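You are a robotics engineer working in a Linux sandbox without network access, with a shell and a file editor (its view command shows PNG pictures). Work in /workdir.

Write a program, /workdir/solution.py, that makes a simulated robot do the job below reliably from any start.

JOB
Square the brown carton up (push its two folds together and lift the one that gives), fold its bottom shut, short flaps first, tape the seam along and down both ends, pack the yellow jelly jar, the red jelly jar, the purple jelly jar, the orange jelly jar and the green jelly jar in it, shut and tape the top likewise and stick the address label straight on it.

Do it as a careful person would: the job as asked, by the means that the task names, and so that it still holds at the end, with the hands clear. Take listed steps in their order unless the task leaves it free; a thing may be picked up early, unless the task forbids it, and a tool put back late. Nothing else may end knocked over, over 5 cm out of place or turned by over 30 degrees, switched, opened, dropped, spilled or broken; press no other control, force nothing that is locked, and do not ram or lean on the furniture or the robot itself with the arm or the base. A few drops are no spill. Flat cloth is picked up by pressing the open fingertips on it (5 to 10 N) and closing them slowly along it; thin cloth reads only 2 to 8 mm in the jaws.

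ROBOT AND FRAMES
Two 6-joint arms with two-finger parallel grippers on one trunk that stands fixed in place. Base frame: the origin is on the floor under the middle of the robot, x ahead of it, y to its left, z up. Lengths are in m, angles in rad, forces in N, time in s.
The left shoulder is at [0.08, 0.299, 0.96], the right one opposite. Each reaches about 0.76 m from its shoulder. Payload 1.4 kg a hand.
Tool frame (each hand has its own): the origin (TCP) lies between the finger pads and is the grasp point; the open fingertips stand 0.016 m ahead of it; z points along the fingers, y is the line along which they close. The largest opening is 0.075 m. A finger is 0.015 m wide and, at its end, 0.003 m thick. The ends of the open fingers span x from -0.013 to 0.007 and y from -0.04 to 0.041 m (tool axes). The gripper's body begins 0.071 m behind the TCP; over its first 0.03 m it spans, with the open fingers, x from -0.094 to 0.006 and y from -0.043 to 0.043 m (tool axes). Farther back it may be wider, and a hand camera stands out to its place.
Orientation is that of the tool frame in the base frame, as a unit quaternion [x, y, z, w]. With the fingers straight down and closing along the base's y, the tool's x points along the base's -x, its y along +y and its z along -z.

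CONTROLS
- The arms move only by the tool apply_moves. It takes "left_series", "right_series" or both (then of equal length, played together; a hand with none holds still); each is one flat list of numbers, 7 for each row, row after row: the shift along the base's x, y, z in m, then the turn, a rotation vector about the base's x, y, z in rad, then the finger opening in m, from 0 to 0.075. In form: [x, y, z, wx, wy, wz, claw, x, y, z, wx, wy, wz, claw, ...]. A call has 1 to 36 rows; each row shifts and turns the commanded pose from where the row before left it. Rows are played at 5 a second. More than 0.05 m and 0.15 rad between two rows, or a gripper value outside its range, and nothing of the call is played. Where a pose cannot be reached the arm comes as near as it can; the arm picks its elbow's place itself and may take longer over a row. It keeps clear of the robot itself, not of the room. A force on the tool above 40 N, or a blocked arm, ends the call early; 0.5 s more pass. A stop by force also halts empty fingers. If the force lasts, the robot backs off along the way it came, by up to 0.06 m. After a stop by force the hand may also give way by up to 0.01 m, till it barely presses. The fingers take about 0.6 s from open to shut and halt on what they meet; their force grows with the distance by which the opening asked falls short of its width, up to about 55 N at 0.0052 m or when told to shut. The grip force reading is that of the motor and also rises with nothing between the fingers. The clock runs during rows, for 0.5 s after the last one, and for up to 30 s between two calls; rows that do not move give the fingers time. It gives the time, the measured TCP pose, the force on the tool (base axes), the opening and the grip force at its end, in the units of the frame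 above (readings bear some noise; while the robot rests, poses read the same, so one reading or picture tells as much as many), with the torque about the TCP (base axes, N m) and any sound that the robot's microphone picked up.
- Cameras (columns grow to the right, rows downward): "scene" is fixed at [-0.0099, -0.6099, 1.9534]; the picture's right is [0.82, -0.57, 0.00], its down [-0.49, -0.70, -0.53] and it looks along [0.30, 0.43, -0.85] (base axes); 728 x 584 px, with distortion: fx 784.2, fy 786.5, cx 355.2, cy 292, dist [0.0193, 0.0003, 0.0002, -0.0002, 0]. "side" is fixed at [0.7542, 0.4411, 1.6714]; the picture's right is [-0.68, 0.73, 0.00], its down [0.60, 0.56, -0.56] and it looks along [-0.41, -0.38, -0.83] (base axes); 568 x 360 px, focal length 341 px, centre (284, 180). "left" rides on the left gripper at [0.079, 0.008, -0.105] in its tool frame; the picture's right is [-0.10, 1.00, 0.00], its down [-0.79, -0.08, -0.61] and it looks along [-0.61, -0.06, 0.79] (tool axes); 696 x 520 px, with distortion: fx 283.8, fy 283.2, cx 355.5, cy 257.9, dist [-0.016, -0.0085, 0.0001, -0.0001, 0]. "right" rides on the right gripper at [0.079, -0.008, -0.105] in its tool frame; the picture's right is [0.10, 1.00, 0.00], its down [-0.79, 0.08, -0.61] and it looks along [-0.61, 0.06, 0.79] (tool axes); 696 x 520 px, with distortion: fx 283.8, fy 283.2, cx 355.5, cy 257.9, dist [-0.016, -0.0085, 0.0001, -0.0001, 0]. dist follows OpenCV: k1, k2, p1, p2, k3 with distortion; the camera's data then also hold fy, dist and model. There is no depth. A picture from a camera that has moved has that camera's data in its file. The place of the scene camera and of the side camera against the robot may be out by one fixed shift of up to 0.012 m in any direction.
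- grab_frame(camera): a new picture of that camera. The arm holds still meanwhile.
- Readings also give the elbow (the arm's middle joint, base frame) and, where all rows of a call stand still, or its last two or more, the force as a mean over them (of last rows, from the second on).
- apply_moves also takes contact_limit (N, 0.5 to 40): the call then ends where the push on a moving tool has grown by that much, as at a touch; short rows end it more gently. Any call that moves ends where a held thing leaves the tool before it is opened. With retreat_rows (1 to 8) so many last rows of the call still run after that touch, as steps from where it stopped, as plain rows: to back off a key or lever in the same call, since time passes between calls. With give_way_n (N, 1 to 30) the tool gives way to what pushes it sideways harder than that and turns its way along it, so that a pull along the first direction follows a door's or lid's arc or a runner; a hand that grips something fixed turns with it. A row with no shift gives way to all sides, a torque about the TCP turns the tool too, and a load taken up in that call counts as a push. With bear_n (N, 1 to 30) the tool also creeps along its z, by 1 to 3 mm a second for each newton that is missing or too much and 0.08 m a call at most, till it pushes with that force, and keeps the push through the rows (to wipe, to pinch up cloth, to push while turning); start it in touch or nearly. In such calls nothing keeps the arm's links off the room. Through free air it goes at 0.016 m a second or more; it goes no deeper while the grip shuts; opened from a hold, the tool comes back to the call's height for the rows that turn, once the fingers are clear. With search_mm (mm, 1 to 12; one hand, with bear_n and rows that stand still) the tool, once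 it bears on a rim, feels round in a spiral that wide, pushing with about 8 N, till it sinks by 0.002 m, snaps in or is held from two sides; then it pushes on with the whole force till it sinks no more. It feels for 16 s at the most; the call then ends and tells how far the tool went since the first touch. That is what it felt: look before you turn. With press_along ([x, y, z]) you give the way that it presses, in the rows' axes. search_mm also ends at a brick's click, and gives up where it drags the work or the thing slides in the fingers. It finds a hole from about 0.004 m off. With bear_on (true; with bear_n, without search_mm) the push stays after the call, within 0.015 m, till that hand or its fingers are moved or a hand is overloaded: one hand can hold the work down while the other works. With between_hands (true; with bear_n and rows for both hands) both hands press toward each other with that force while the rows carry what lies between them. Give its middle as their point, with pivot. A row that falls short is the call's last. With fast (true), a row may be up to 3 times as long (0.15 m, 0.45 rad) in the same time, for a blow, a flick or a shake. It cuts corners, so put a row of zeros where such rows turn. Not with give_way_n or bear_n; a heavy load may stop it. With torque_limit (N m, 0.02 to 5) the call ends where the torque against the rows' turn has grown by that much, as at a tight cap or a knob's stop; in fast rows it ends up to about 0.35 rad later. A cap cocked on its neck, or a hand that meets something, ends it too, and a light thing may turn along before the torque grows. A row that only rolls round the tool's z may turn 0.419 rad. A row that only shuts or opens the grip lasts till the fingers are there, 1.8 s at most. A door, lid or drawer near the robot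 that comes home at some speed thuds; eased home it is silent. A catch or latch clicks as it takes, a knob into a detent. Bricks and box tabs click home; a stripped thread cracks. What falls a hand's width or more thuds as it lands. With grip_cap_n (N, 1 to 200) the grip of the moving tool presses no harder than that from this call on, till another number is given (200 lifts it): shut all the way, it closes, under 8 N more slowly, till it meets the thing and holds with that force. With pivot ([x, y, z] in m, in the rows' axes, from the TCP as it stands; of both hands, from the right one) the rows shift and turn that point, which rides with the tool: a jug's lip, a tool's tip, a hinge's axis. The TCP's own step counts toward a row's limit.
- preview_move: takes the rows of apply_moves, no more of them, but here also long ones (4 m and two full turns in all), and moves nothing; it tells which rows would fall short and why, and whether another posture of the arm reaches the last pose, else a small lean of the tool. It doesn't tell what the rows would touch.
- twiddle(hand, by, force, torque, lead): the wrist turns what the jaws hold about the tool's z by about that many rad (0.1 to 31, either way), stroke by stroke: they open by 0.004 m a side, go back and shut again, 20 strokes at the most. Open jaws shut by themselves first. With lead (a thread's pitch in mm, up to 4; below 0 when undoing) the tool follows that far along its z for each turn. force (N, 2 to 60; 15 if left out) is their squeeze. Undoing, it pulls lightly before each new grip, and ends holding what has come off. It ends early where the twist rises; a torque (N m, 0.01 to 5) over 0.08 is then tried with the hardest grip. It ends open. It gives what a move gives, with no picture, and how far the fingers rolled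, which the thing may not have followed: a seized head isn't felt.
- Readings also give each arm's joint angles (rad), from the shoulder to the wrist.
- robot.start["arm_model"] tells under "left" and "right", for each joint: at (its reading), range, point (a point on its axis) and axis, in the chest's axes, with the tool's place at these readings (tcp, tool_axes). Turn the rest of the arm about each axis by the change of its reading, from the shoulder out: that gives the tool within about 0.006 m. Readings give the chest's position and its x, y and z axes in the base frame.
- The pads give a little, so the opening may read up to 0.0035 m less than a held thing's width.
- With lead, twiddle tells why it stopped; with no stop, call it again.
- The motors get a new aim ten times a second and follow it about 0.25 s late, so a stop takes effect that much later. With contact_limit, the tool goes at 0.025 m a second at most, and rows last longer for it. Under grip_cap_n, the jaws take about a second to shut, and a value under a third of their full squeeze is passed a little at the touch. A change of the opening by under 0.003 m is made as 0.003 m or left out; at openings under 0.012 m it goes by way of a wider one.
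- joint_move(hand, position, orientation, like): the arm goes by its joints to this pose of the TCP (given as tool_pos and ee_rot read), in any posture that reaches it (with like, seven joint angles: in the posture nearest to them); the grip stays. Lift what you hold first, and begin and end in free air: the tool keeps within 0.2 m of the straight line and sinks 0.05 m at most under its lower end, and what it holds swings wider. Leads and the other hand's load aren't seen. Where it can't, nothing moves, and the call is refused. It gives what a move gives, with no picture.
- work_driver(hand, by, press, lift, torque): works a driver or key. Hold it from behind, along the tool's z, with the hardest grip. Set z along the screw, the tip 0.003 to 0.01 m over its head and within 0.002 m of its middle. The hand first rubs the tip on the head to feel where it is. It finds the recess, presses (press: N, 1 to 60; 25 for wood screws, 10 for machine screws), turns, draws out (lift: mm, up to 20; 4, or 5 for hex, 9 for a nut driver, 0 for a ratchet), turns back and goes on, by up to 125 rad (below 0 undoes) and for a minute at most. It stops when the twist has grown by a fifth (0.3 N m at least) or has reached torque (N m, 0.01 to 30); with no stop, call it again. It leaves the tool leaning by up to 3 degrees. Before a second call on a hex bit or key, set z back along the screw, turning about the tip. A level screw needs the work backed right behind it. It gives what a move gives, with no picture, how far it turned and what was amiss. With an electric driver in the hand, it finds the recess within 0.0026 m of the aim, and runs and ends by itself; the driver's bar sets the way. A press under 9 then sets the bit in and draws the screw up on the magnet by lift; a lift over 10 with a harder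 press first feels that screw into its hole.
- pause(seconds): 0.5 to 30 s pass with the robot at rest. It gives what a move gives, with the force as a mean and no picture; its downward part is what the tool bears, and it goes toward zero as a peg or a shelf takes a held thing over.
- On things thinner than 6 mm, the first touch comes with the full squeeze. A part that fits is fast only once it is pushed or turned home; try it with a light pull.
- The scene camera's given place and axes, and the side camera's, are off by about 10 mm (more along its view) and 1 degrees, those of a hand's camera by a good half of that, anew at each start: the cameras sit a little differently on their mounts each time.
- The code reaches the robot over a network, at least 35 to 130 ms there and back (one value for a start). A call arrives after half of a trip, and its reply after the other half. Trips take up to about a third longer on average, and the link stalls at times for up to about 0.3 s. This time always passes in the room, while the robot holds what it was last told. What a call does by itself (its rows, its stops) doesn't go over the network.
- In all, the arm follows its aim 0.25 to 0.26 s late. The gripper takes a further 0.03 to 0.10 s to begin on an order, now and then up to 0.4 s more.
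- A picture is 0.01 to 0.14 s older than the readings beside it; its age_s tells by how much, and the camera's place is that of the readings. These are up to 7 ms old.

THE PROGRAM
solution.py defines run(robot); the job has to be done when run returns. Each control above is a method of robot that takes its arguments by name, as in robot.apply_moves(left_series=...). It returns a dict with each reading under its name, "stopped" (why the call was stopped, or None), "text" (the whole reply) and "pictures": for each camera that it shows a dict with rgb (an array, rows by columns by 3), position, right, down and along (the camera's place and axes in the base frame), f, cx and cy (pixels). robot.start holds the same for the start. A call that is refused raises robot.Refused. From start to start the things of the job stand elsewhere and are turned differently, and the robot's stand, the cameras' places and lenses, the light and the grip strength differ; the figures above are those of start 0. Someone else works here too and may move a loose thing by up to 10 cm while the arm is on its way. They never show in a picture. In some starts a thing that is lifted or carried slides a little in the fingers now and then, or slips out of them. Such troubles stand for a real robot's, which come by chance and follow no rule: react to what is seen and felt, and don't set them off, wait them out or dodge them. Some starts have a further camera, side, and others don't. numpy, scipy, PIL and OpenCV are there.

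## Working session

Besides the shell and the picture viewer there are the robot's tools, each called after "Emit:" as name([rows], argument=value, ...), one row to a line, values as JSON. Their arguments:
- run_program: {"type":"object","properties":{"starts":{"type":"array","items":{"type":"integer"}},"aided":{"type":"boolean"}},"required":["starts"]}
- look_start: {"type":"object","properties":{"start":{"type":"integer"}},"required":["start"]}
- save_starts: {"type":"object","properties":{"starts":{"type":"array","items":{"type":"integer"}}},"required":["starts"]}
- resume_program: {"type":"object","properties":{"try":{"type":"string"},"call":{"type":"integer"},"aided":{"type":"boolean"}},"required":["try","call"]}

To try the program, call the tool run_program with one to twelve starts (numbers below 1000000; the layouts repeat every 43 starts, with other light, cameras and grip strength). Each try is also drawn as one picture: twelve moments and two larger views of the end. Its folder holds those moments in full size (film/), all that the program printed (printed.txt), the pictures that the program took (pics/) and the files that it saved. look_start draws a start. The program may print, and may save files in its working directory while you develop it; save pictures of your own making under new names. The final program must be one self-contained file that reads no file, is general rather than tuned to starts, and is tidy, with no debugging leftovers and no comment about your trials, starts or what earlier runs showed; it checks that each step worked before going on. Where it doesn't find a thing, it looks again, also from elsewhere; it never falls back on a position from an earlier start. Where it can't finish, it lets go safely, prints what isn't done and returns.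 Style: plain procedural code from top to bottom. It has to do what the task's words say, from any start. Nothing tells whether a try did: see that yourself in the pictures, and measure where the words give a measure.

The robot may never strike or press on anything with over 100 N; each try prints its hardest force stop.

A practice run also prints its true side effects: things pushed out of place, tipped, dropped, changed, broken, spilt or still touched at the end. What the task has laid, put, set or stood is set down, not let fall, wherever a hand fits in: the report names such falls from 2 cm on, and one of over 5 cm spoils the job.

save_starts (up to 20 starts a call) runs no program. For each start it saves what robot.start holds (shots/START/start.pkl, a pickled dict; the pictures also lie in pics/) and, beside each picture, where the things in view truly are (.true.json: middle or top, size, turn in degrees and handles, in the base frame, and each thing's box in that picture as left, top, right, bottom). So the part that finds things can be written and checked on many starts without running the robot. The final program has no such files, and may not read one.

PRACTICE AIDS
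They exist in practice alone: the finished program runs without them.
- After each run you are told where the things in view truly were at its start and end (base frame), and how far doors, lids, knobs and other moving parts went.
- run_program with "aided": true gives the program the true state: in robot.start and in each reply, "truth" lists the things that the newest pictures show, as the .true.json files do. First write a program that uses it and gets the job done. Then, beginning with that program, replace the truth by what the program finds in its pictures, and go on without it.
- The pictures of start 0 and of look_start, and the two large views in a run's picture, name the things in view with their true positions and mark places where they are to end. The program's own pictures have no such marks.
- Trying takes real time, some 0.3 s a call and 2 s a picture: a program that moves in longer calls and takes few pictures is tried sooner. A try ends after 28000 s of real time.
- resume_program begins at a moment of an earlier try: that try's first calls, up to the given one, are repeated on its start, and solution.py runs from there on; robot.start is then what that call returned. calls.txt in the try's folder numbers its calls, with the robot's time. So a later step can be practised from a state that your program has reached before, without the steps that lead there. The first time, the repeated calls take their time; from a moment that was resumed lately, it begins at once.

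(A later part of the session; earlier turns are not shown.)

```bash
cd /workdir; wc -l src/*; cat src/a_base.py src/b_motion.py src/c_room.py
```

```text
   246 src/a_base.py
   314 src/b_motion.py
   110 src/c_room.py
    37 src/d_carton.py
   174 src/e_see.py
   198 src/f_find.py
    59 src/g_plan.py
    81 src/h_look.py
   206 src/i_open.py
   252 src/j_close.py
    82 src/k_carry.py
   269 src/l_tape.py
    37 src/m_turn.py
   154 src/n_jars.py
    98 src/o_label.py
   167 src/p_job.py
  2484 total
from contextlib import suppress
from types import SimpleNamespace

import cv2
import numpy as np
from scipy import ndimage
from scipy.linalg import block_diag
from scipy.optimize import least_squares
from scipy.sparse import coo_matrix
from scipy.sparse.csgraph import connected_components
from scipy.spatial.distance import cdist
from scipy.spatial.transform import Rotation

LEFT, RIGHT, SCENE = "left", "right", "scene"
HANDS = (LEFT, RIGHT)
SIDE, OTHER = {LEFT: 1.0, RIGHT: -1.0}, {LEFT: RIGHT, RIGHT: LEFT}
EX, EY, EZ = np.eye(3)
rad = np.radians


# ---------------------------------------------------------------- small geometry

def vec(*values):
    return np.array(values, float)


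def unit(v):
    return np.asarray(v, float) / np.linalg.norm(v)


def turn(rotvec):
    return Rotation.from_rotvec(rotvec).as_matrix()


def rotvec(R):
    return Rotation.from_matrix(R).as_rotvec()


def rot_x(a):
    c, s = np.cos(a), np.sin(a)
    return np.array([[1, 0, 0], [0, c, -s], [0, s, c]])


def rot_y(a):
    c, s = np.cos(a), np.sin(a)
    return np.array([[c, 0, s], [0, 1, 0], [-s, 0, c]])


def rot_z(a):
    c, s = np.cos(a), np.sin(a)
    return np.array([[c, -s, 0], [s, c, 0], [0, 0, 1]])


def yaw_of(R):
    return np.degrees(np.arctan2(R[1, 0], R[0, 0]))


def tool_axes(z, x):
    """Tool orientation with the fingers along z and the camera's side toward x."""
    z = unit(z)
    x = unit(np.asarray(x, float) - z * np.dot(x, z))
    return np.column_stack([x, np.cross(z, x), z])


def pointing(yaw=0.0, tilt=0.0, roll=0.0):
    """Fingers down, tilted outward along the heading yaw, then rolled (degrees)."""
    return rot_z(rad(yaw)) @ rot_y(-rad(tilt)) @ np.diag([-1.0, 1.0, -1.0]) @ rot_z(-rad(roll))


# ---------------------------------------------------------------- arm kinematics
# Joints: base yaw, shoulder, elbow, wrist pitch, wrist yaw, roll.

ARM_BASE = {LEFT: vec(0.06, 0.3, 0.96), RIGHT: vec(0.06, -0.3, 0.96)}
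SHOULDER, UPPER_ARM, FOREARM, WRIST = 0.02, 0.264, vec(0.245, 0, 0.06), 0.074
WRIST_TO_TCP = vec(0.044, 0, 0.1663)
TOOL_AT_ZERO = rot_y(np.pi / 2)
JOINT_LOW = vec(-2.5, -1.536, 0.035, -1.536, -1.536, -2.059)
JOINT_HIGH = vec(2.5, 2.059, 3.054, 1.536, 1.536, 2.059)
BACKLASH = rad([0.135, 0, 0, 0, 0.03, 0.035])
STIFFNESS, LEVERS = vec(80, 80, 80, 10, 10, 10), vec(0.6, 0.6, 0.55, 0.26, 0.19, 0.08)
FLEX = rad([0.03, 0.03, 0.025, 0.25, 0.65, 0.3])
MOST_GIVE, STRETCHED = 0.095, 0.54
WIDE, TIP, NO_PUSH, NO_LOAD = 0.075, vec(0, 0, 0.016), np.zeros(6), (0.0, np.zeros(3))


def links(hand, q):
    """Shoulder, elbow and wrist with the axes of the links that follow them, then the tool's pose."""
    A = rot_z(q[0])
    shoulder, upper = ARM_BASE[hand] + A[:, 0] * SHOULDER, A @ rot_y(q[1])
    elbow, fore = shoulder + upper[:, 2] * UPPER_ARM, upper @ rot_y(q[2] - np.pi / 2)
    wrist, last = elbow + fore @ FOREARM, fore @ rot_y(q[3])
    R = last @ rot_z(q[4]) @ rot_x(q[5]) @ TOOL_AT_ZERO
    return (shoulder, upper), (elbow, fore), (wrist, last), (wrist + last[:, 0] * WRIST + R @ WRIST_TO_TCP, R)


def forward(hand, q):
    return links(hand, q)[3]


def inverse(hand, p, R):
    """Joint angles for a pose, and by how much the arm could still stretch."""
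    w = p - R @ WRIST_TO_TCP - ARM_BASE[hand]
    yaw = np.arctan2(w[1], w[0])
    M = rot_z(-yaw) @ R @ TOOL_AT_ZERO.T
    side = np.arcsin(np.clip(M[1, 0], -1, 1))
    pitch = (np.arctan2(-M[2, 0], M[0, 0]) + np.pi / 2) % (2 * np.pi) - np.pi / 2
    N = (rot_y(pitch) @ rot_z(side)).T @ M
    out = np.hypot(w[0], w[1]) - WRIST * np.cos(pitch) - SHOULDER
    up = w[2] + WRIST * np.sin(pitch)
    a, b, d = UPPER_ARM, np.linalg.norm(FOREARM), np.hypot(out, up)
    shoulder = np.pi / 2 - np.arctan2(up, out) - np.arccos(np.clip((a * a + d * d - b * b) / (2 * a * d), -1, 1))
    elbow = np.arccos(np.clip((d * d - a * a - b * b) / (2 * a * b), -1, 1)) + np.arctan2(FOREARM[2], FOREARM[0])
    q = vec(yaw, shoulder, elbow, pitch - shoulder - elbow + np.pi / 2, side, np.arctan2(N[2, 1], N[1, 1]))
    return q, a + b - d


def joint_readings(hand, reply):
    j, s = reply[hand + "_joint angles"], SIDE[hand]
    return vec(-s * j[0], j[1], j[3], j[4], s * (j[5] - np.pi / 2), -s * j[6])


def sag(q):
    """How far the links hang behind their motors under the arm's own weight."""
    forearm = q[1] + q[2] - np.pi / 2
    pitch = forearm + q[3]
    on_yaw = -0.48 * np.sin(pitch) * np.sin(q[4])
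    on_pitch = np.cos(pitch) * (1.14 + 0.48 * np.cos(q[4]))
    on_elbow = on_pitch + 20.3 * (rot_y(forearm) @ FOREARM)[0]
    on_shoulder = on_elbow + 8.5 * np.sin(q[1])
    return rad([0, 0.3 + 0.03 * on_shoulder, 0.15 + 0.025 * on_elbow, 0.25 * on_pitch + 0.15 * np.tanh(on_pitch / 0.03),
                0.65 * on_yaw + 0.06 * np.tanh(on_yaw / 0.03), 0])


# ---------------------------------------------------------------- cameras

def lens(picture):
    K = np.array([[picture["f"], 0, picture["cx"]], [0, picture.get("fy", picture["f"]), picture["cy"]], [0, 0, 1]])
    return K, np.array(picture.get("dist", np.zeros(5)), float)


def camera_axes(picture):
    return Rotation.from_matrix(np.column_stack([picture["right"], picture["down"], picture["along"]])).as_matrix()


def normalised(picture, pixels):
    K, dist = lens(picture)
    xy = cv2.undistortPoints(np.asarray(pixels, float).reshape(-1, 1, 2), K, dist).reshape(-1, 2)
    return np.column_stack([xy, np.ones(len(xy))])


def features(picture):
    grey = cv2.createCLAHE(2.0, (6, 6)).apply(cv2.cvtColor(picture["rgb"], cv2.COLOR_RGB2GRAY))
    mask = np.full(grey.shape, 255, np.uint8)
    fingers = np.array([[-105, -55], [-55, -55], [-60, 100], [50, 100], [45, -55], [95, -55],
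                        [235, 110], [205, 400], [-235, 400], [-255, 110]])
    cv2.fillPoly(mask, [(fingers * picture["f"] / 284 + [picture["cx"], picture["cy"]]).astype(np.int32)], 0)
    points, descriptors = cv2.SIFT_create(1800, contrastThreshold=0.02).detectAndCompute(grey, mask)
    if len(points) < 10:
        return np.zeros((0, 3)), np.zeros((0, 128), np.float32)
    return normalised(picture, [k.pt for k in points]), np.sqrt(descriptors / descriptors.sum(1, keepdims=True))


def matches(a, b):
    """Index pairs of the features that two pictures share and that fit one rigid motion."""
    if min(len(a[0]), len(b[0])) < 10:
        return []
    likeness = a[1] @ b[1].T
    rows, best = np.arange(len(likeness)), likeness.argmax(1)
    mutual = likeness.argmax(0)[best] == rows
    first = likeness[rows, best].copy()
    likeness[rows, best] = 0
    keep = np.flatnonzero(mutual & (1 - first < 0.6 * (1 - likeness.max(1))))
    if len(keep) < 15:
        return []
    _, fits = cv2.findEssentialMat(a[0][keep, :2], b[0][best[keep], :2], np.eye(3), cv2.RANSAC, 0.999, 0.003, 400)
    if fits is None or fits.sum() < 12:
        return []
    return [(k, best[k]) for k in keep[fits[:, 0] > 0]]


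def tracks(views):
    """For each feature seen in several views: its ray in each view, and which views show it."""
    found = [features(v) for v in views]
    first = np.cumsum([0] + [len(f[0]) for f in found])
    links = np.array([(first[i] + a, first[j] + b) for i in range(len(views)) for j in range(i)
                      for a, b in matches(found[i], found[j])], int).reshape(-1, 2)
    count, track = connected_components(coo_matrix((np.ones(len(links)), links.T), (first[-1], first[-1])), False)
    view = np.repeat(np.arange(len(views)), np.diff(first))
    rays, seen = np.ones((count, len(views), 3)), np.zeros((count, len(views)), int)
    rays[track, view] = np.vstack([f[0] for f in found])
    np.add.at(seen, (track, view), 1)
    keep = (seen.max(1) == 1) & (seen.sum(1) >= 2)
    return rays[keep], seen[keep] > 0


def hand_camera_pose(view, errors):
    """True place and axes of a hand's camera, given that arm's twelve errors."""
    q = view["joints"]
    p, R = forward(view["hand"], q + sag(q) + view["slack"] + errors[:6])
    return p + R @ (view["mount"][0] + errors[6:9]), R @ turn(errors[9:12]) @ view["mount"][1]


def solve_errors(views):
    """Bundle adjustment: the joint offsets and camera mounts under which all shared features line up."""
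    n = len(views)
    rays, seen = tracks(views)
    spread = np.r_[np.tile(np.r_[rad([2, 0.2, 0.2, 4, 4, 3]), [0.004] * 3, rad([0.5] * 3)], 2),
                   np.tile([0.0003] * 3 + [0.001] * 3, n)]

    def poses(x):
        out = [hand_camera_pose(v, x[:12] if v["hand"] == LEFT else x[12:24]) for v in views]
        own = x[24:].reshape(n, 6)
        return np.array([c for c, _ in out]) + own[:, :3], turn(own[:, 3:]) @ np.array([A for _, A in out])

    x = np.zeros(len(spread))
    for step, scale in enumerate(np.repeat([20, 8, 3, 1.5, 1.0, 0.7, 0.7], 4)):
        place, axes = poses(x)
        if step <= 16 and step % 4 == 0:
            d = np.einsum("nij,pnj->pni", axes, rays / np.linalg.norm(rays, axis=2, keepdims=True))
            across = (np.eye(3) - d[..., None] * d[..., None, :]) * seen[..., None, None]
            points = np.linalg.solve(across.sum(1) + 1e-9 * np.eye(3), (across @ place[..., None]).sum(1))[..., 0]
        offset = points[:, None] - place
        local = np.einsum("nji,pnj->pni", axes, offset)
        depth = np.maximum(local[..., 2:], 0.05)
        miss = 284 * (local[..., :2] / depth - rays[..., :2])
        size = np.linalg.norm(miss, axis=2)
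        ahead = ~(seen & (local[..., 2] < 0.08)).any(1, keepdims=True)
        w = seen * ahead / np.hypot(scale, size)
        by_point = 284 * (w[..., None] / depth)[..., None] * (
            axes.transpose(0, 2, 1)[:, :2] - (local[..., :2] / depth)[..., None] * axes[:, None, :, 2])
        by_pose = np.concatenate([-by_point, np.cross(by_point, offset[:, :, None])], 3)
        miss *= w[..., None]
        slack = np.linalg.inv(np.einsum("pnki,pnkj->pij", by_point, by_point) + 0.25 * np.eye(3))
        shared = np.einsum("pnki,pnkj->pnij", by_pose, by_point).reshape(len(rays), 6 * n, 3)
        pull = np.einsum("pnki,pnk->pi", by_point, miss)
        H = block_diag(*np.einsum("pnki,pnkj->nij", by_pose, by_pose)) - np.tensordot(shared @ slack, shared, ([0, 2], [0, 2]))
        g = np.einsum("pnki,pnk->ni", by_pose, miss).ravel() - np.einsum("pai,pi->a", shared @ slack, pull)
        chain = np.eye(6 * n, len(x), 24)
        for k in range(24):
            p, A = poses(x + 1e-5 * (np.arange(len(x)) == k))
            chain[:, k] = np.column_stack([p - place, rotvec(A @ axes.transpose(0, 2, 1))]).ravel() / 1e-5
        H = chain.T @ H @ chain + np.diag(spread ** -2)
        dx = -np.linalg.solve(H, chain.T @ g + x / spread ** 2)
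        x += dx
        points -= np.einsum("pij,pj->pi", slack, pull + np.einsum("pai,a->pi", shared, chain @ dx))
    return {LEFT: x[:12], RIGHT: x[12:24]}


# ---------------------------------------------------------------- moving the arms
# Poses are given as they truly are; the arm's errors are taken out on the way to the robot.

S = SimpleNamespace()


class Trouble(Exception):
    """A step did not work."""


def begin(robot):
    S.robot, S.reply, S.box, S.things = robot, robot.start, None, {}
    S.errors = {LEFT: np.zeros(12), RIGHT: np.zeros(12), SCENE: np.zeros(6)}
    S.joints = {h: joint_readings(h, S.reply) for h in HANDS}
    S.slack = {h: np.zeros(6) for h in HANDS}
    S.trim = {h: np.zeros(6) for h in HANDS}
    S.load = {h: NO_LOAD for h in HANDS}
    S.held = {h: balls() for h in HANDS}
    S.grip = {h: None for h in HANDS}
    S.adrift, S.swaying, S.heard, S.taken_from = set(), False, "", {}
    S.packed, S.untaped, S.tape_holds = {h: [] for h in HANDS}, set(HANDS), False
    S.bent, S.label_on, S.attempt = np.zeros(4), False, 0
    S.aim = {h: (None, None, WIDE, NO_PUSH) for h in HANDS}
    S.command = {h: read_pose(h) for h in HANDS}
    S.aim = {h: (*where(h), min(opening(h), WIDE), NO_PUSH) for h in HANDS}


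def call(name, **arguments):
    if name == "grab_frame" and S.swaying:
        call("pause", seconds=0.5)
    try:
        reply = getattr(S.robot, name)(**arguments)
    except S.robot.Refused as refusal:
        raise Trouble(f"the robot refused a call ({refusal})")
    S.swaying = name in ("apply_moves", "joint_move")
    S.heard += str(reply.get("heard", ""))
    S.reply = {**S.reply, **reply} if name == "grab_frame" else reply
    for h in HANDS:
        q = joint_readings(h, S.reply)
        S.slack[h] = np.clip(S.slack[h] - (q - S.joints[h]), -BACKLASH, BACKLASH)
        S.joints[h] = q
    return reply


def read_pose(hand):
    return np.array(S.reply[hand + "_tool_pos"]), Rotation.from_quat(S.reply[hand + "_ee_rot"]).as_matrix()


def where(hand):
    q = S.joints[hand]
    return forward(hand, q + sag(q) + S.slack[hand] + S.errors[hand][:6] - FLEX * torques(hand, q, S.aim[hand][3]))


def opening(hand):
    return S.reply[hand + "_opening"]


def holds(hand, least, most):
    return least < opening(hand) < most and S.reply[hand + "_gripper_force"] > 10


def holds_flap(hand):
    return holds(hand, 0.001, 0.007)


def busy(hand):
    return S.grip[hand] or S.aim[hand][3].any() or holds_flap(hand)


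def force(hand):
    return np.array(S.reply.get(hand + "_mean force", S.reply[hand + "_ft_force"]))


def motor_angles(hand, p, R):
    q, stretch = inverse(hand, p, R)
    return q - sag(q) - S.errors[hand][:6], stretch


def limits(hand, margin=0.0):
    """The motors' least and greatest angles; a joint that lies beyond its reading meets its stop early."""
    offset = 1.4 * S.errors[hand][:6]
    return JOINT_LOW + margin - np.minimum(offset, 0), JOINT_HIGH - margin - np.maximum(offset, 0)


def reserve(hand, p, R):
    """Least distance of any joint from its limit at this pose; below zero it is out of reach."""
    (q, stretch), (low, high) = motor_angles(hand, p, R), limits(hand)
    return min((q - low).min(), (high - q).min(), 8 * stretch)


def reachable(hand, waypoint):
    """The waypoint, turned about the fingertips or the held thing as far as the joints' limits need it."""
    p, R, *rest = waypoint
    if reserve(hand, p, R) > 0.03:
        return waypoint
    spot = S.grip[hand].p if S.grip[hand] else TIP
    low, high = limits(hand, 0.04)
    low[2] = STRETCHED

    def reached(q):
        return forward(hand, q + sag(q) + S.errors[hand][:6])

    def shortfall(q):
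        place, axes = reached(q)
        return np.r_[place - p + (axes - R) @ spot, 0.01 * rotvec(axes @ R.T)]

    best = least_squares(shortfall, np.clip(motor_angles(hand, p, R)[0], low, high), bounds=(low, high))
    if np.linalg.norm(best.fun) > 0.012:
        raise Trouble(f"a place is out of the {hand} arm's reach")
    return *reached(best.x), *rest


def jacobian(hand, q):
    """Motion of the fingertips and turn of the hand per joint."""
    p, R = forward(hand, q)
    moved = [forward(hand, q + 1e-5 * d) for d in np.eye(6)]
    return np.column_stack([np.r_[p1 - p + (R1 - R) @ TIP, rotvec(R1 @ R.T)] for p1, R1 in moved]) / 1e-5


def torques(hand, q, push):
    """What the joints exert to push with the fingertips and to bear the hand's load."""
    weight, middle = S.load[hand]
    lever = forward(hand, q)[1] @ (middle - TIP)
    return jacobian(hand, q).T @ (push + weight * np.r_[EZ, np.cross(lever, EZ)])


def command_for(hand, p, R, push):
    """The pose to command so that the soft arm rests at p, R while it exerts push."""
    q = motor_angles(hand, p, R)[0]
    if push.any() or S.load[hand][0]:
        give = torques(hand, q, push) * (1 / STIFFNESS + FLEX)
        q = q + give / max(1, np.linalg.norm(jacobian(hand, q)[:3] @ give) / MOST_GIVE)
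    return forward(hand, np.clip(q + S.trim[hand], JOINT_LOW, JOINT_HIGH))


def pose(hand, p=None, R=None, claw=None, push=None):
    """A waypoint; what is left out stays as the hand is aimed now."""
    if push is not None and len(push) == 3:
        push = np.r_[push, 0, 0, 0]
    return tuple(old if new is None else new for old, new in zip(S.aim[hand], (p, R, claw, push)))


def blend(a, b, share):
    return a[0] + share * (b[0] - a[0]), turn(share * rotvec(b[1] @ a[1].T)) @ a[1]


def between(a, b, share):
    return *blend(a, b, share), b[2], a[3] + share * (b[3] - a[3])


def rows_along(paths, speed):
    """Rows for hands that pass their waypoints together, at speed m/s."""
    rows, last = {h: [] for h in paths}, {h: S.aim[h] for h in paths}
    for k in range(max(map(len, paths.values()))):
        goal = {h: reachable(h, path[min(k, len(path) - 1)]) for h, path in paths.items()}
        count = max(max(np.linalg.norm(goal[h][0] - last[h][0]) / (speed / 5), np.linalg.norm(goal[h][3] - last[h][3]) / 3,
                        np.linalg.norm(rotvec(goal[h][1] @ last[h][1].T)) / min(0.13, 0.05 + speed / 2)) for h in paths)
        count = max(1, int(np.ceil(count - 1e-6)))
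        for h in paths:
            rows[h] += [between(last[h], goal[h], (i + 1) / count) for i in range(count)]
        last = goal
    return rows


def aim_here(hand):
    """Aims the hand where it is, and gives the command that keeps it there."""
    S.trim[hand], S.aim[hand] = np.zeros(6), (*where(hand), S.aim[hand][2], NO_PUSH)
    return command_for(hand, *S.aim[hand][:2], NO_PUSH)


def command_anew(hand, p, R):
    """In free air: makes this the robot's commanded pose, whatever that was; tells if it could."""
    with suppress(Trouble):
        call("joint_move", hand=hand, position=p.tolist(), orientation=Rotation.from_matrix(R).as_quat().tolist())
        S.command[hand] = p, R
        return True
    return False


def only_sagged(stopped, last_row):
    """After a move the robot may take the sag under a carried thing for a blocked arm, and let it sink; then it is lifted again."""
    for hand in HANDS:
        if S.grip[hand] and f"row {last_row} ({hand} hand): the arm was blocked;" in stopped and off_aim(hand) < 0.08:
            note("sagged", hand, off_aim(hand))
            S.adrift.add(OTHER[hand])
            S.command[OTHER[hand]] = read_pose(OTHER[hand])
            return command_anew(hand, *S.command[hand])
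    return False


def play(rows):
    for first in range(0, len(next(iter(rows.values()))), 36):
        series, commands = {}, {}
        for h in rows:
            commands[h], numbers = [S.command[h]], []
            for p, R, claw, push in rows[h][first:first + 36]:
                (p0, R0), (p1, R1) = commands[h][-1], command_for(h, p, R, push)
                share = 1 / max(1, np.linalg.norm(p1 - p0) / 0.049, np.linalg.norm(rotvec(R1 @ R0.T)) / 0.148)
                shift, spin = share * (p1 - p0), share * rotvec(R1 @ R0.T)
                commands[h].append((p0 + shift, turn(spin) @ R0))
                numbers += [*shift, *spin, np.clip(claw, 0, WIDE)]
            series[h + "_series"] = [float(v) for v in numbers]
        stopped = call("apply_moves", **series)["stopped"]
        for h in rows:
            S.command[h], S.aim[h] = commands[h][-1], rows[h][:first + 36][-1]
            if any(key.startswith(h + " hand out of reach") for key in S.reply):
                S.adrift.add(h)
                stopped = stopped or (off_aim(h) > 0.025 and "out of reach")
        if stopped and not only_sagged(stopped, len(numbers) // 7):
            for h in HANDS:
                S.adrift.add(h)
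                S.command[h] = aim_here(h)
            raise Trouble(f"a move was stopped ({stopped})")


def move_both(paths, speed=0.2):
    play(rows_along(paths, speed))


def together(*steps, speed):
    move_both({h: [step[h] for step in steps] for h in HANDS}, speed)


def move(hand, *path, speed=0.2):
    move_both({hand: path}, speed)


def push_with(hand, push):
    move(hand, pose(hand, push=push))


def shift(hand, by, claw=None, speed=0.2):
    move(hand, pose(hand, S.aim[hand][0] + by, claw=claw), speed=speed)


def miss(hand, in_depth=False):
    """By how much the fingertips and the hand's turn fall short of their aim; along its push only if in_depth."""
    (p, R), (goal, axes, _, push) = where(hand), S.aim[hand]
    short = goal - p + (axes - R) @ TIP
    if push[:3].any() and not in_depth:
        short -= unit(push[:3]) * (short @ unit(push[:3]))
    return np.r_[short, rotvec(axes @ R.T)]


def off_aim(hand, in_depth=False):
    return np.linalg.norm(miss(hand, in_depth) * (1, 1, 1, 0.1, 0.1, 0.1))


def settle(*hands, within=0.0015, most=6, in_depth=False):
    """Nudges the motors, with up to most newtons, until friction and load no longer keep the hands off their aims."""
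    for _ in range(5):
        off = [h for h in hands if off_aim(h, in_depth) > within]
        if not off:
            return
        for h in off:
            J = jacobian(h, S.joints[h])
            trim = S.trim[h] + 0.8 * np.linalg.solve(J.T @ J + 1e-5 * np.eye(6), J.T @ miss(h, in_depth))
            S.trim[h] = trim / max(1, np.max(abs(trim * STIFFNESS) / (most * LEVERS)))
        move_both({h: [S.aim[h]] * 2 for h in off})


def ease(*hands):
    """The hands stay, but push no more."""
    for hand in hands:
        S.trim[hand] = np.zeros(6)
    move_both({h: [pose(h, push=NO_PUSH)] * 2 for h in hands})


def look(camera, picture=None):
    """A picture with what is needed to place it."""
    view = dict(picture or call("grab_frame", camera=camera)["pictures"][camera], hand=camera)
    view["smooth"] = cv2.GaussianBlur(view["rgb"].astype(np.float32), (0, 0), 0.7)
    view["arms"] = np.vstack([pose_balls(h, (*where(h), opening(h))) for h in HANDS if h != camera])
    if camera in HANDS:
        q = S.joints[camera]
        p, R = forward(camera, q)
        view.update(joints=q, slack=S.slack[camera] - FLEX * torques(camera, q, S.aim[camera][3]), claw=opening(camera),
                    mount=(R.T @ (view["position"] - p), R.T @ camera_axes(view)))
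    return place_view(view)


def place_view(view):
    errors = S.errors[view["hand"]]
    if view["hand"] in HANDS:
        view["place"], view["axes"] = hand_camera_pose(view, errors)
    else:
        view["place"], view["axes"] = view["position"] + errors[:3], turn(errors[3:]) @ camera_axes(view)
    view["free"] = free_pixels(view)
    return view


# x, y, z of the left hand, its tilt outward, its lean and its roll; the right hand mirrors them.
SURVEY = [(0.29, 0.42, 1.00, -8, 0, -35), (0.29, 0.44, 0.95, 25, -15, 10), (0.43, 0.34, 1.04, 30, -15, -50),
          (0.35, 0.24, 0.95, 35, -35, -90), (0.39, 0.15, 0.97, 10, -30, -70), (0.47, 0.20, 1.02, 27, -5, 80),
          (0.37, 0.27, 0.93, 25, -10, 70), (0.24, 0.23, 0.95, 50, 25, 80), (0.30, 0.22, 1.02, 5, 10, 0)]


def survey_pose(hand, x, y, z, tilt, lean, roll):
    s = SIDE[hand]
    R = rot_z(np.arctan2(s * (y - 0.3), x - 0.06)) @ rot_y(-rad(tilt)) @ rot_x(rad(s * lean)) @ pointing() @ rot_z(rad(s * roll))
    return vec(x, s * y, z), R, WIDE, NO_PUSH


def calibrate():
    """Looks over the table from many sides and learns the arms' errors from the pictures."""
    views = [look(h, S.robot.start["pictures"][h]) for h in HANDS]
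    for entry in SURVEY:
        move_both({h: [survey_pose(h, *entry)] * 2 for h in HANDS})
        views += [look(h) for h in HANDS]
    S.errors.update(solve_errors(views))
    S.aim = {h: (*where(h), WIDE, NO_PUSH) for h in HANDS}
    return [place_view(v) for v in views]


# ---------------------------------------------------------------- keeping clear
# The arms are balls (x, y, z, radius); everything else is boxes (middle, axes, half sizes).

def balls(*rows):
    return np.array(rows, float).reshape(-1, 4)


UPPER_BALLS = balls(*[(0, 0, z, 0.045) for z in (0.09, 0.15, 0.21, 0.264)])
FORE_BALLS = balls(*[(x, 0, 0.06, 0.036) for x in (0.03, 0.08, 0.13, 0.18)])
WRIST_BALLS = balls((0, 0.015, 0, 0.04), (0, -0.015, 0, 0.04), (0.03, 0, 0.06, 0.03), (WRIST, 0, 0.07, 0.04))
LINK_BALLS = len(UPPER_BALLS) + len(FORE_BALLS) + len(WRIST_BALLS)
PALM_BALLS = balls(*[(x, y, -0.058, 0.02) for x in (-0.01, -0.044, -0.078) for y in (-0.028, 0.028)],
                   *[(-0.044, 0, z, 0.036) for z in (-0.09, -0.125, -0.16, -0.185)],
                   (0.015, 0, -0.112, 0.012), (0.045, 0, -0.112, 0.012), (0.085, 0.01, -0.112, 0.024), (0.085, -0.01, -0.112, 0.024))
FINGER_BALLS = balls((0, 0.002, 0.011, 0.006), *[(x, 0.006, -0.004, 0.008) for x in (0.001, -0.014, -0.029)],
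                     *[(x, 0.01, -0.022, 0.012) for x in (-0.003, -0.027, -0.05)],
                     *[(x, 0.015, -0.039, 0.016) for x in (-0.007, -0.04, -0.074)])
ROBOT_BOXES = [(vec(0, 0, 0.76), np.eye(3), vec(0.158, 0.41, 0.108)), (vec(-0.02, 0, 1.1), np.eye(3), vec(0.1, 0.12, 0.3))]


def placed(group, p, R):
    return np.column_stack([group[:, :3] @ R.T + p, group[:, 3]])


def arm_balls(hand, q, claw):
    finger = FINGER_BALLS + (0, claw / 2, 0, 0)
    tool = np.vstack([PALM_BALLS, finger, finger * (1, -1, 1, 1), S.held[hand]])
    return np.vstack([placed(g, *frame) for g, frame in zip((UPPER_BALLS, FORE_BALLS, WRIST_BALLS, tool), links(hand, q))])


def pose_balls(hand, waypoint):
    return arm_balls(hand, inverse(hand, *waypoint[:2])[0], waypoint[2])


def gaps(group, boxes, others=balls()):
    """For each ball, its distance from the nearest box or other ball."""
    gap = np.full(group.shape[:-1], 1.0)
    for middle, axes, half in boxes:
        out = abs((group[..., :3] - middle) @ axes) - half
        gap = np.minimum(gap, np.linalg.norm(np.maximum(out, 0), axis=-1) + np.minimum(out.max(-1), 0))
    if len(others):
        apart = cdist(group[..., :3].reshape(-1, 3), others[:, :3]) - others[:, 3]
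        gap = np.minimum(gap, apart.min(1).reshape(gap.shape))
    return gap - group[..., 3]


def slab(top, beyond=-1.0):
    return vec(beyond + 1, 0, top - 0.5), np.eye(3), vec(1, 2, 0.5)


def other_arm(hand):
    """Its links count as thicker than they are, as the robot keeps them well apart."""
    group = pose_balls(OTHER[hand], S.aim[OTHER[hand]])
    group[:LINK_BALLS, 3] += 0.025
    return group


def steps_between(corners, step):
    return np.vstack([np.linspace(a, b, 2 + int(abs(b - a).max() / step))[1:] for a, b in zip(corners, corners[1:])])


def route(hand, goal):
    """Joint angles of a short way to the goal on which every part of the arm keeps or gains room."""
    def sweep(way):
        """The arm's balls along a way, and their room from the arm's own base and from each group of obstacles."""
        swept = np.array([arm_balls(hand, q, claw) for q in way])
        ahead = np.einsum("nbi,in->nb", swept[..., :2] - ARM_BASE[hand][:2], [np.cos(way[:, 0]), np.sin(way[:, 0])])
        from_base = np.where(np.arange(swept.shape[1]) < LINK_BALLS, 1, ahead - swept[..., 3] - 0.052)
        return swept[..., :3], np.array([from_base, *(gaps(swept, *group) for group in groups)])

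    def cost(vias):
        corners = np.vstack([ends[0], vias, ends[1]])
        swept, room = sweep(steps_between(corners, 0.09))
        away = np.linalg.norm(swept[:, None] - at_ends, axis=3)
        need = np.minimum(0.03, (room_at_ends[:, None] - 0.006 + 0.15 * away).min(2))
        return np.maximum(need - room, 0).max((1, 2)).sum(), abs(np.diff(corners, axis=0)).max(1).sum()

    claw = max(goal[2], S.aim[hand][2])
    ends = np.array([inverse(hand, *w[:2])[0] for w in (S.aim[hand], goal)])
    groups = [([slab(S.table + CLUTTER, 0.26), slab(S.table + 0.3, BACK)], balls()), (ROBOT_BOXES, balls()),
              (carton_boxes(), balls()), ([], other_arm(hand))]
    at_ends, room_at_ends = sweep(ends)
    low, high = limits(hand, 0.15) + S.errors[hand][:6]
    best = np.linspace(*ends, 4)[1:3]
    lack, length = cost(best)
    chance = np.random.default_rng(int(S.reply["time_s"]))
    for attempt in range(1500):
        if (attempt == 0 or attempt > 40) and lack < (0.001 if attempt < 500 else 0.008):
            break
        change = chance.normal(0, chance.choice([0.04, 0.12, 0.35]), (2, 6)) * chance.integers(0, 2, (2, 6))
        trial = np.clip(best + (change[0] if attempt % 3 == 0 else change), low, high)
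        result = cost(trial)
        if 100 * result[0] + result[1] < 100 * lack + length:
            best, (lack, length) = trial, result
    if lack > 0.012:
        raise Trouble(f"no free way for the {hand} arm")
    return np.vstack([ends[0], best, ends[1]])


def travel(hand, goal, speed=0.25):
    """Takes the hand through free air to a pose."""
    if hand in S.adrift:
        S.adrift.discard(hand)
        command_anew(hand, *aim_here(hand))
    way = steps_between(route(hand, reachable(hand, goal)), 0.12)
    S.trim[hand] = np.zeros(6)
    claws = np.where(np.arange(len(way)) < len(way) // 2, max(goal[2], S.aim[hand][2]), goal[2])
    move(hand, *[(*forward(hand, q), claw, NO_PUSH) for q, claw in zip(way, claws)], speed=speed)
```

```bash
cd /workdir; cat src/d_carton.py src/j_close.py
```

```text
# ---------------------------------------------------------------- the carton's shape
# Its frame: u along the seam, w across it, z out of the opening that is worked on, origin in that opening's middle.
# Flaps, in this order: at -u, +u (the short ones), -w, +w (the long ones); they stand at 0 and lie shut at 90 degrees.

HALF_LENGTH, HALF_WIDTH, WALL, FLAP, CARD = 0.11, 0.075, 0.101, 0.076, 0.0035
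CLUTTER, BACK = 0.075, 0.7
LYING, STANDING = 90, 0


def carton(x, y, table, yaw, skew, flaps, stance, under):
    """The carton at rest on the table, with its walls and flaps as boxes."""
    across = vec(np.cos(rad(skew)), np.sin(rad(skew)), 0)
    aslant = vec(across[1], -across[0], 0)
    parts = []
    for k, (to, along, half, out) in enumerate([(-HALF_LENGTH * EX, across, HALF_WIDTH, -aslant), (HALF_LENGTH * EX, across, HALF_WIDTH, aslant),
                                                (-HALF_WIDTH * across, EX, HALF_LENGTH, -EY), (HALF_WIDTH * across, EX, HALF_LENGTH, EY)]):
        sunk = CARD * (k < 2)
        parts.append((to + out * CARD / 2 - EZ * WALL / 2, (along, EZ, out), (half, WALL / 2 - sunk)))
        for up, a, hinge in ((EZ, rad(flaps[k]), 0), (-EZ, rad(under), WALL)):
            lies, face = up * np.cos(a) - out * np.sin(a), out * np.cos(a) + up * np.sin(a)
            parts.append((to - EZ * hinge - up * sunk + face * CARD / 2 + lies * FLAP / 2, (along, lies, face), (half - 0.003, FLAP / 2)))
    axes = rot_z(rad(yaw)) @ rot_x(rad(stance))
    height = CARD + (HALF_WIDTH * across[1] if stance == LYING else WALL + (FLAP - CARD) * (under < 45))
    middle = vec(x, y, table + height)
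    boxes = [(middle + axes @ m, axes @ np.array(A).T, vec(*half, CARD / 2)) for m, A, half in parts]
    return SimpleNamespace(middle=middle, axes=axes, table=table, yaw=yaw, skew=skew, flaps=np.array(flaps, float),
                           stance=stance, under=under, boxes=boxes)


def body(box):
    return box.middle - box.axes[:, 2] * WALL / 2


def carton_boxes():
    return S.box.boxes if S.box else []


# ---------------------------------------------------------------- folding the flaps shut

LEFT_FLAP, RIGHT_FLAP, NEAR_FLAP, FAR_FLAP = range(4)
CREASE_MOMENT, FLAP_REST = (0.31, 0.31, 0.46, 0.46), 50
ACROSS_FLAT, ACROSS_WIDE = pointing(90, 33, 90), pointing(90, 25)
NEAR_TOUCH = 0.06, 0.0, pointing(75, 35, 90)
NEAR_CORNER, STRADDLE, ROOF_FORCE, WEDGED = 0.036, -0.028, 16, 87.5


def at(u, w, z, R, claw=0.0, push=(0, 0, 0)):
    return on(S.box, (u, w, z), R, claw, push)


def on_flap(flap, angle, r, along, R, claw=0.0, press=0.0, off=0.0):
    """Fingertips on the outside of a flap that stands at this angle, r from its crease; of open jaws, the outer one."""
    out, a, R = (-EX, EX, -EY, EY)[flap], rad(angle), R(angle) if callable(R) else R
    crease = out * HALF_LENGTH - CARD * EZ + along * EY if flap < NEAR_FLAP else out * HALF_WIDTH + along * EX
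    face, lies = out * np.cos(a) + EZ * np.sin(a), EZ * np.cos(a) - out * np.sin(a)
    inward = -R[:, 1] * np.sign(R[:, 1] @ out) * claw / 2
    return at(*crease + r * lies + (0.005 + off) * face + inward, R, claw, -press * face)


def endwise(angle):
    """The right hand's axes on its flap: flatter than the flap's normal, so that the soft wrist gives way toward the flap's edge."""
    return pointing(188, np.interp(angle, (15, 100), (82, 55)))


def set_flap(flap, angle):
    expect(flaps=np.where(np.arange(4) == flap, angle, S.box.flaps))


def braced(hand, path):
    """The hand's path, and one on which the other hand stays and takes up its level push."""
    p, R, claw, push = S.aim[OTHER[hand]]
    if not busy(OTHER[hand]):
        return {hand: path}
    against = [np.r_[w[3][:2], 0, np.cross(w[0] - p, w[3][:3]) * EZ * holds_flap(OTHER[hand])] for w in path]
    return {hand: path, OTHER[hand]: [(p, R, claw, push * (0, 0, 1, 1, 1, 0) - a) for a in against]}


def fold(hand, flap, *touch, end=90, hold=0, halfway=None):
    """The fingertips follow a flap round its crease; they may then press it down to hold the carton."""
    start = S.box.flaps[flap]
    moment, ramp = (CREASE_MOMENT[flap], 15) if start < 10 else (0.85 * CREASE_MOMENT[flap], 35)
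    move(hand, on_flap(flap, start, *touch, off=0.012), on_flap(flap, start, *touch, off=-0.002), speed=0.06)
    angles = np.linspace(start, end, 9)[1:]
    way = [on_flap(flap, a, *touch, press=moment / touch[0] * np.clip((a - start) / ramp, 0, 1)) for a in angles]
    for k in (0, 2, 4, 6):
        if halfway and k == 4:
            halfway()
        move_both(braced(hand, way[k:k + 2]), speed=0.04)
        if np.linalg.norm(where(hand)[0] - S.aim[hand][0]) > 0.035:
            raise Trouble("a flap did not fold")
        S.bent[flap] = max(S.bent[flap], angles[k + 1])
    if hold:
        push_with(hand, -hold * EZ)
        settle(hand, within=0.004, most=4)
    note("fold", flap, tip_in(S.box, hand) * 1000, tsum())
    set_flap(flap, end)
    if hold and not -0.006 < tip_in(S.box, hand)[2] < 0.014:
        raise Trouble("a long flap does not lie level under the fingers")


def unfold(hand, flap, *touch):
    """Lets the flap spring up, and stops clear of it."""
    S.trim[hand] = np.zeros(6)
    move(hand, on_flap(flap, FLAP_REST, *touch, off=0.015), speed=0.06)
    set_flap(flap, FLAP_REST)


def square_up():
    """While the right hand holds the far wall, the left one pushes the left flap round till the corners are square."""
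    def pusher(skew, off, press):
        a = rad(skew)
        out = vec(-np.sin(a), np.cos(a), 0)
        return on(squared, vec(-HALF_LENGTH - NEAR_CORNER * np.cos(a), HALF_WIDTH - NEAR_CORNER * np.sin(a), 0.058) + off * out, ACROSS_FLAT, 0.0, -press * out)

    skew = S.box.skew
    squared = frame(S.box.middle + S.box.axes @ (HALF_WIDTH * vec(np.cos(rad(skew)), np.sin(rad(skew)) - 1, 0)), S.box.axes)
    travel(LEFT, pusher(skew, 0.04, 0))
    move(LEFT, pusher(skew, 0.006, 0), pusher((skew + 85) / 2, 0.006, 2), pusher(85, 0.006, 2), speed=0.05)
    expect(x=squared.middle[0], y=squared.middle[1], skew=90)


def pinch_flap(hand, flap, u, r, R, outward=0):
    """Takes a long flap between the jaws, r from its crease, and holds it as it stands or some degrees farther out."""
    def grip(angle, claw):
        side, skew = (1 if flap == FAR_FLAP else -1), rad(S.box.skew)
        crease, bent = vec(u + side * HALF_WIDTH * np.cos(skew), side * (HALF_WIDTH * np.sin(skew) + CARD / 2), 0), rot_x(side * rad(angle))
        return at(*crease + bent @ (r * EZ + R @ TIP), bent @ R, claw)

    for _ in range(3):
        angle = S.box.flaps[flap] - outward
        travel(hand, backed(grip(angle, 0.04), 0.05))
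        move(hand, grip(angle, 0.04), speed=0.08)
        settle(hand, within=0.003)
        close(hand)
        if holds_flap(hand):
            return
        let_go_of_flap(hand)
        see_carton(0.01, 4, 3, 6)
    raise Trouble("a flap was missed")


def let_go_of_flap(hand):
    ease(hand)
    move(hand, *[pose(hand, claw=0.02)] * 3)
    shift(hand, -0.07 * S.aim[hand][1][:, 2], speed=0.08)


def hold_far_flap(to_bend):
    """To be bent, the flap is taken by its right end, so flat that the hand rolls past the near flap."""
    by_end = 0.091 if S.box.under < 45 else 0.1, 0.052, pointing(180, 70)
    if not holds_flap(RIGHT):
        pinch_flap(RIGHT, FAR_FLAP, *(by_end if to_bend else (0.025, FLAP - 0.017, pointing(180, 40))))


def draw_into_place():
    """If the standing carton is off the working place, the right hand draws it there by the far flap."""
    bent = S.box.flaps[FAR_FLAP] > 20
    for _ in range(2):
        goal, yaw = working_place(S.box.skew)
        if np.linalg.norm((goal - S.box.middle)[:2]) < 0.014 and abs(yaw - S.box.yaw) < 4.5:
            break
        note("draw")
        hold_far_flap(bent)
        (p, R), Q = where(RIGHT), rot_z(rad(yaw - S.box.yaw))
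        move(RIGHT, pose(RIGHT, goal + Q @ (p - S.box.middle * (1, 1, 0)), Q @ R), speed=0.04)
        settle(RIGHT, within=0.003, most=4)
        expect(x=goal[0], y=goal[1], yaw=yaw)
        if bent:
            let_go_of_flap(RIGHT)
        see_carton(0.008, 3, 2, 4)


def bend_left_flap():
    """The right hand holds the far flap meanwhile."""
    fold(LEFT, LEFT_FLAP, 0.06, HALF_WIDTH - NEAR_CORNER, ACROSS_FLAT, end=100)
    unfold(LEFT, LEFT_FLAP, 0.055, 0.02, ACROSS_FLAT)
    shift(LEFT, 0.05 * EZ)
    see_carton(0.008, 3, 2, (8, 3, 3, 3))


def hold_near_flap():
    pinch_flap(LEFT, NEAR_FLAP, -0.05, 0.066, pointing(90, 4, -90), 5)


def change_holding_hand():
    hold_near_flap()
    let_go_of_flap(RIGHT)
    see_carton(0.005, 2, 2, (5, 3, 3, 3))


def fold_right_flap():
    """The left hand holds the near flap meanwhile. The flap wedges the corners square; the right hand ends keeping it level."""
    touch = 0.062, NEAR_CORNER - HALF_WIDTH, endwise
    travel(RIGHT, on_flap(RIGHT_FLAP, S.box.flaps[RIGHT_FLAP], *touch, off=0.025))
    fold(RIGHT, RIGHT_FLAP, *touch, end=100)
    middle = S.box.middle + S.box.axes[:, 0] * HALF_WIDTH * (np.cos(rad(WEDGED)) - np.cos(rad(S.box.skew)))
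    expect(x=middle[0], y=middle[1], skew=WEDGED)
    touch = 0.04, 0.005, pointing(188, 68)
    unfold(RIGHT, RIGHT_FLAP, *touch)
    fold(RIGHT, RIGHT_FLAP, *touch, end=88)
    push_with(RIGHT, -5.5 * EZ)
    settle(RIGHT, within=0.002, most=3, in_depth=True)
    note("kept", tip_in(S.box, RIGHT) * 1000, force(RIGHT), terr(S.box), tsum())


def straddling():
    """The left hand with one short flap under each finger."""
    return at(0, STRADDLE, -0.005, ACROSS_WIDE, WIDE, (0, 0, -4.5))


def straddle_short_flaps():
    """The left hand folds its flap and slides on till it holds the right one too."""
    let_go_of_flap(LEFT)
    touch = 0.065, STRADDLE, rot_y(-rad(10)) @ ACROSS_WIDE, WIDE
    travel(LEFT, on_flap(LEFT_FLAP, FLAP_REST, *touch, off=0.025))
    see_carton(0.005, 2, 1, (6, 4, 2, 2))
    fold(LEFT, LEFT_FLAP, *touch, end=92)
    for _ in range(3):
        move_both(braced(LEFT, [at(0, STRADDLE, 0.005, touch[2], WIDE, (1, 0, -3.2))]), speed=0.02)
        settle(LEFT, within=0.002, most=2)
        see_carton(0.006, 2, 0, 2)
        note("slid", tip_in(S.box, LEFT) * 1000, tip_in(S.box, RIGHT) * 1000, terr(S.box), tsum())
        if tip_in(S.box, LEFT)[0] > -0.005:
            break
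    move_both(braced(LEFT, [straddling()]), speed=0.02)
    settle(LEFT, within=0.002, most=2)
    ease(RIGHT)
    move(RIGHT, at(0.11, 0, 0.02, pointing(188, 68)), at(0.15, 0.02, 0.06, pointing(180, 68), 0.04), speed=0.07)
    expect(flaps=[98, 98, *S.box.flaps[2:]])
    see_carton(0.005, 2, 0, 2)
    note("straddle", tip_in(S.box, LEFT) * 1000, terr(S.box), tsum())


def press_short_flaps():
    """They lie under the bent far flap already; the left hand comes down on them from above."""
    travel(LEFT, at(0, STRADDLE - 0.02, 0.06, ACROSS_WIDE, WIDE))
    move(LEFT, at(0, STRADDLE, 0.01, ACROSS_WIDE, WIDE), straddling(), speed=0.04)
    expect(flaps=[98, 98, *S.box.flaps[2:]])


def turn_far_flap(angle):
    """The right hand, which grips the far flap, bends it about its crease."""
    (p, R), crease, u = where(RIGHT), S.box.middle + HALF_WIDTH * S.box.axes[:, 1], S.box.axes[:, 0]
    push, by = S.aim[RIGHT][3] * (1, 1, 0, 0, 0, 1) + np.r_[-2 * EZ, 0.35 * u], angle - S.box.flaps[FAR_FLAP]
    for a in np.linspace(0, rad(by), 2 + int(abs(by) / 22))[1:]:
        move(RIGHT, (crease + turn(u * a) @ (p - crease), turn(u * a) @ R, 0.0, push), speed=0.04)
        if not holds_flap(RIGHT) or np.linalg.norm(miss(RIGHT)[:3]) > 0.018:
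            raise Trouble("the far flap is jammed")
    S.bent[FAR_FLAP] = max(S.bent[FAR_FLAP], angle)
    set_flap(FAR_FLAP, angle)


def fold_near_flap(halfway=None):
    travel(LEFT, on_flap(NEAR_FLAP, S.box.flaps[NEAR_FLAP], *NEAR_TOUCH, off=0.025))
    fold(LEFT, NEAR_FLAP, *NEAR_TOUCH, hold=15, halfway=halfway)


def bend_long_flaps():
    """The far flap keeps the short ones down till the near one is over them, and then makes way for it."""
    hold_far_flap(True)
    move(LEFT, straddling(), speed=0.02)
    settle(LEFT, within=0.002, most=3)
    turn_far_flap(47 if S.bent[FAR_FLAP] and S.attempt % 2 else 56)
    ease(LEFT)
    move(LEFT, *[at(0, STRADDLE - w, z, ACROSS_WIDE, WIDE) for w, z in ((0, 0.01), (0.02, 0.05), (0.04, 0.1))], speed=0.06)
    fold_near_flap(lambda: turn_far_flap(42))
    let_go_of_flap(RIGHT)
    expect(flaps=[90, 90, 90, 27])
    see_carton(0.005, 2, 0, (0, 0, 3, 6))


def shut_far_flap():
    touch = 0.058, 0.07, pointing(205, 50)
    travel(RIGHT, on_flap(FAR_FLAP, S.box.flaps[FAR_FLAP], *touch, off=0.025))
    fold(RIGHT, FAR_FLAP, *touch, hold=14)


def shut_near_flap():
    """The left hand ends holding both long flaps down near the left end, and the right one lets go."""
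    touch = 0.056, -0.065, pointing(90, 8, -90), 0.036
    travel(LEFT, on_flap(NEAR_FLAP, S.box.flaps[NEAR_FLAP], *touch, off=0.025))
    see_carton(0.005, 2, 0, (0, 0, 6, 3))
    fold(LEFT, NEAR_FLAP, *touch, hold=ROOF_FORCE)
    if busy(RIGHT):
        ease(RIGHT)
        shift(RIGHT, S.box.axes @ (0.04, 0.02, 0.06), speed=0.06)
    see_carton(0.005, 2)
```

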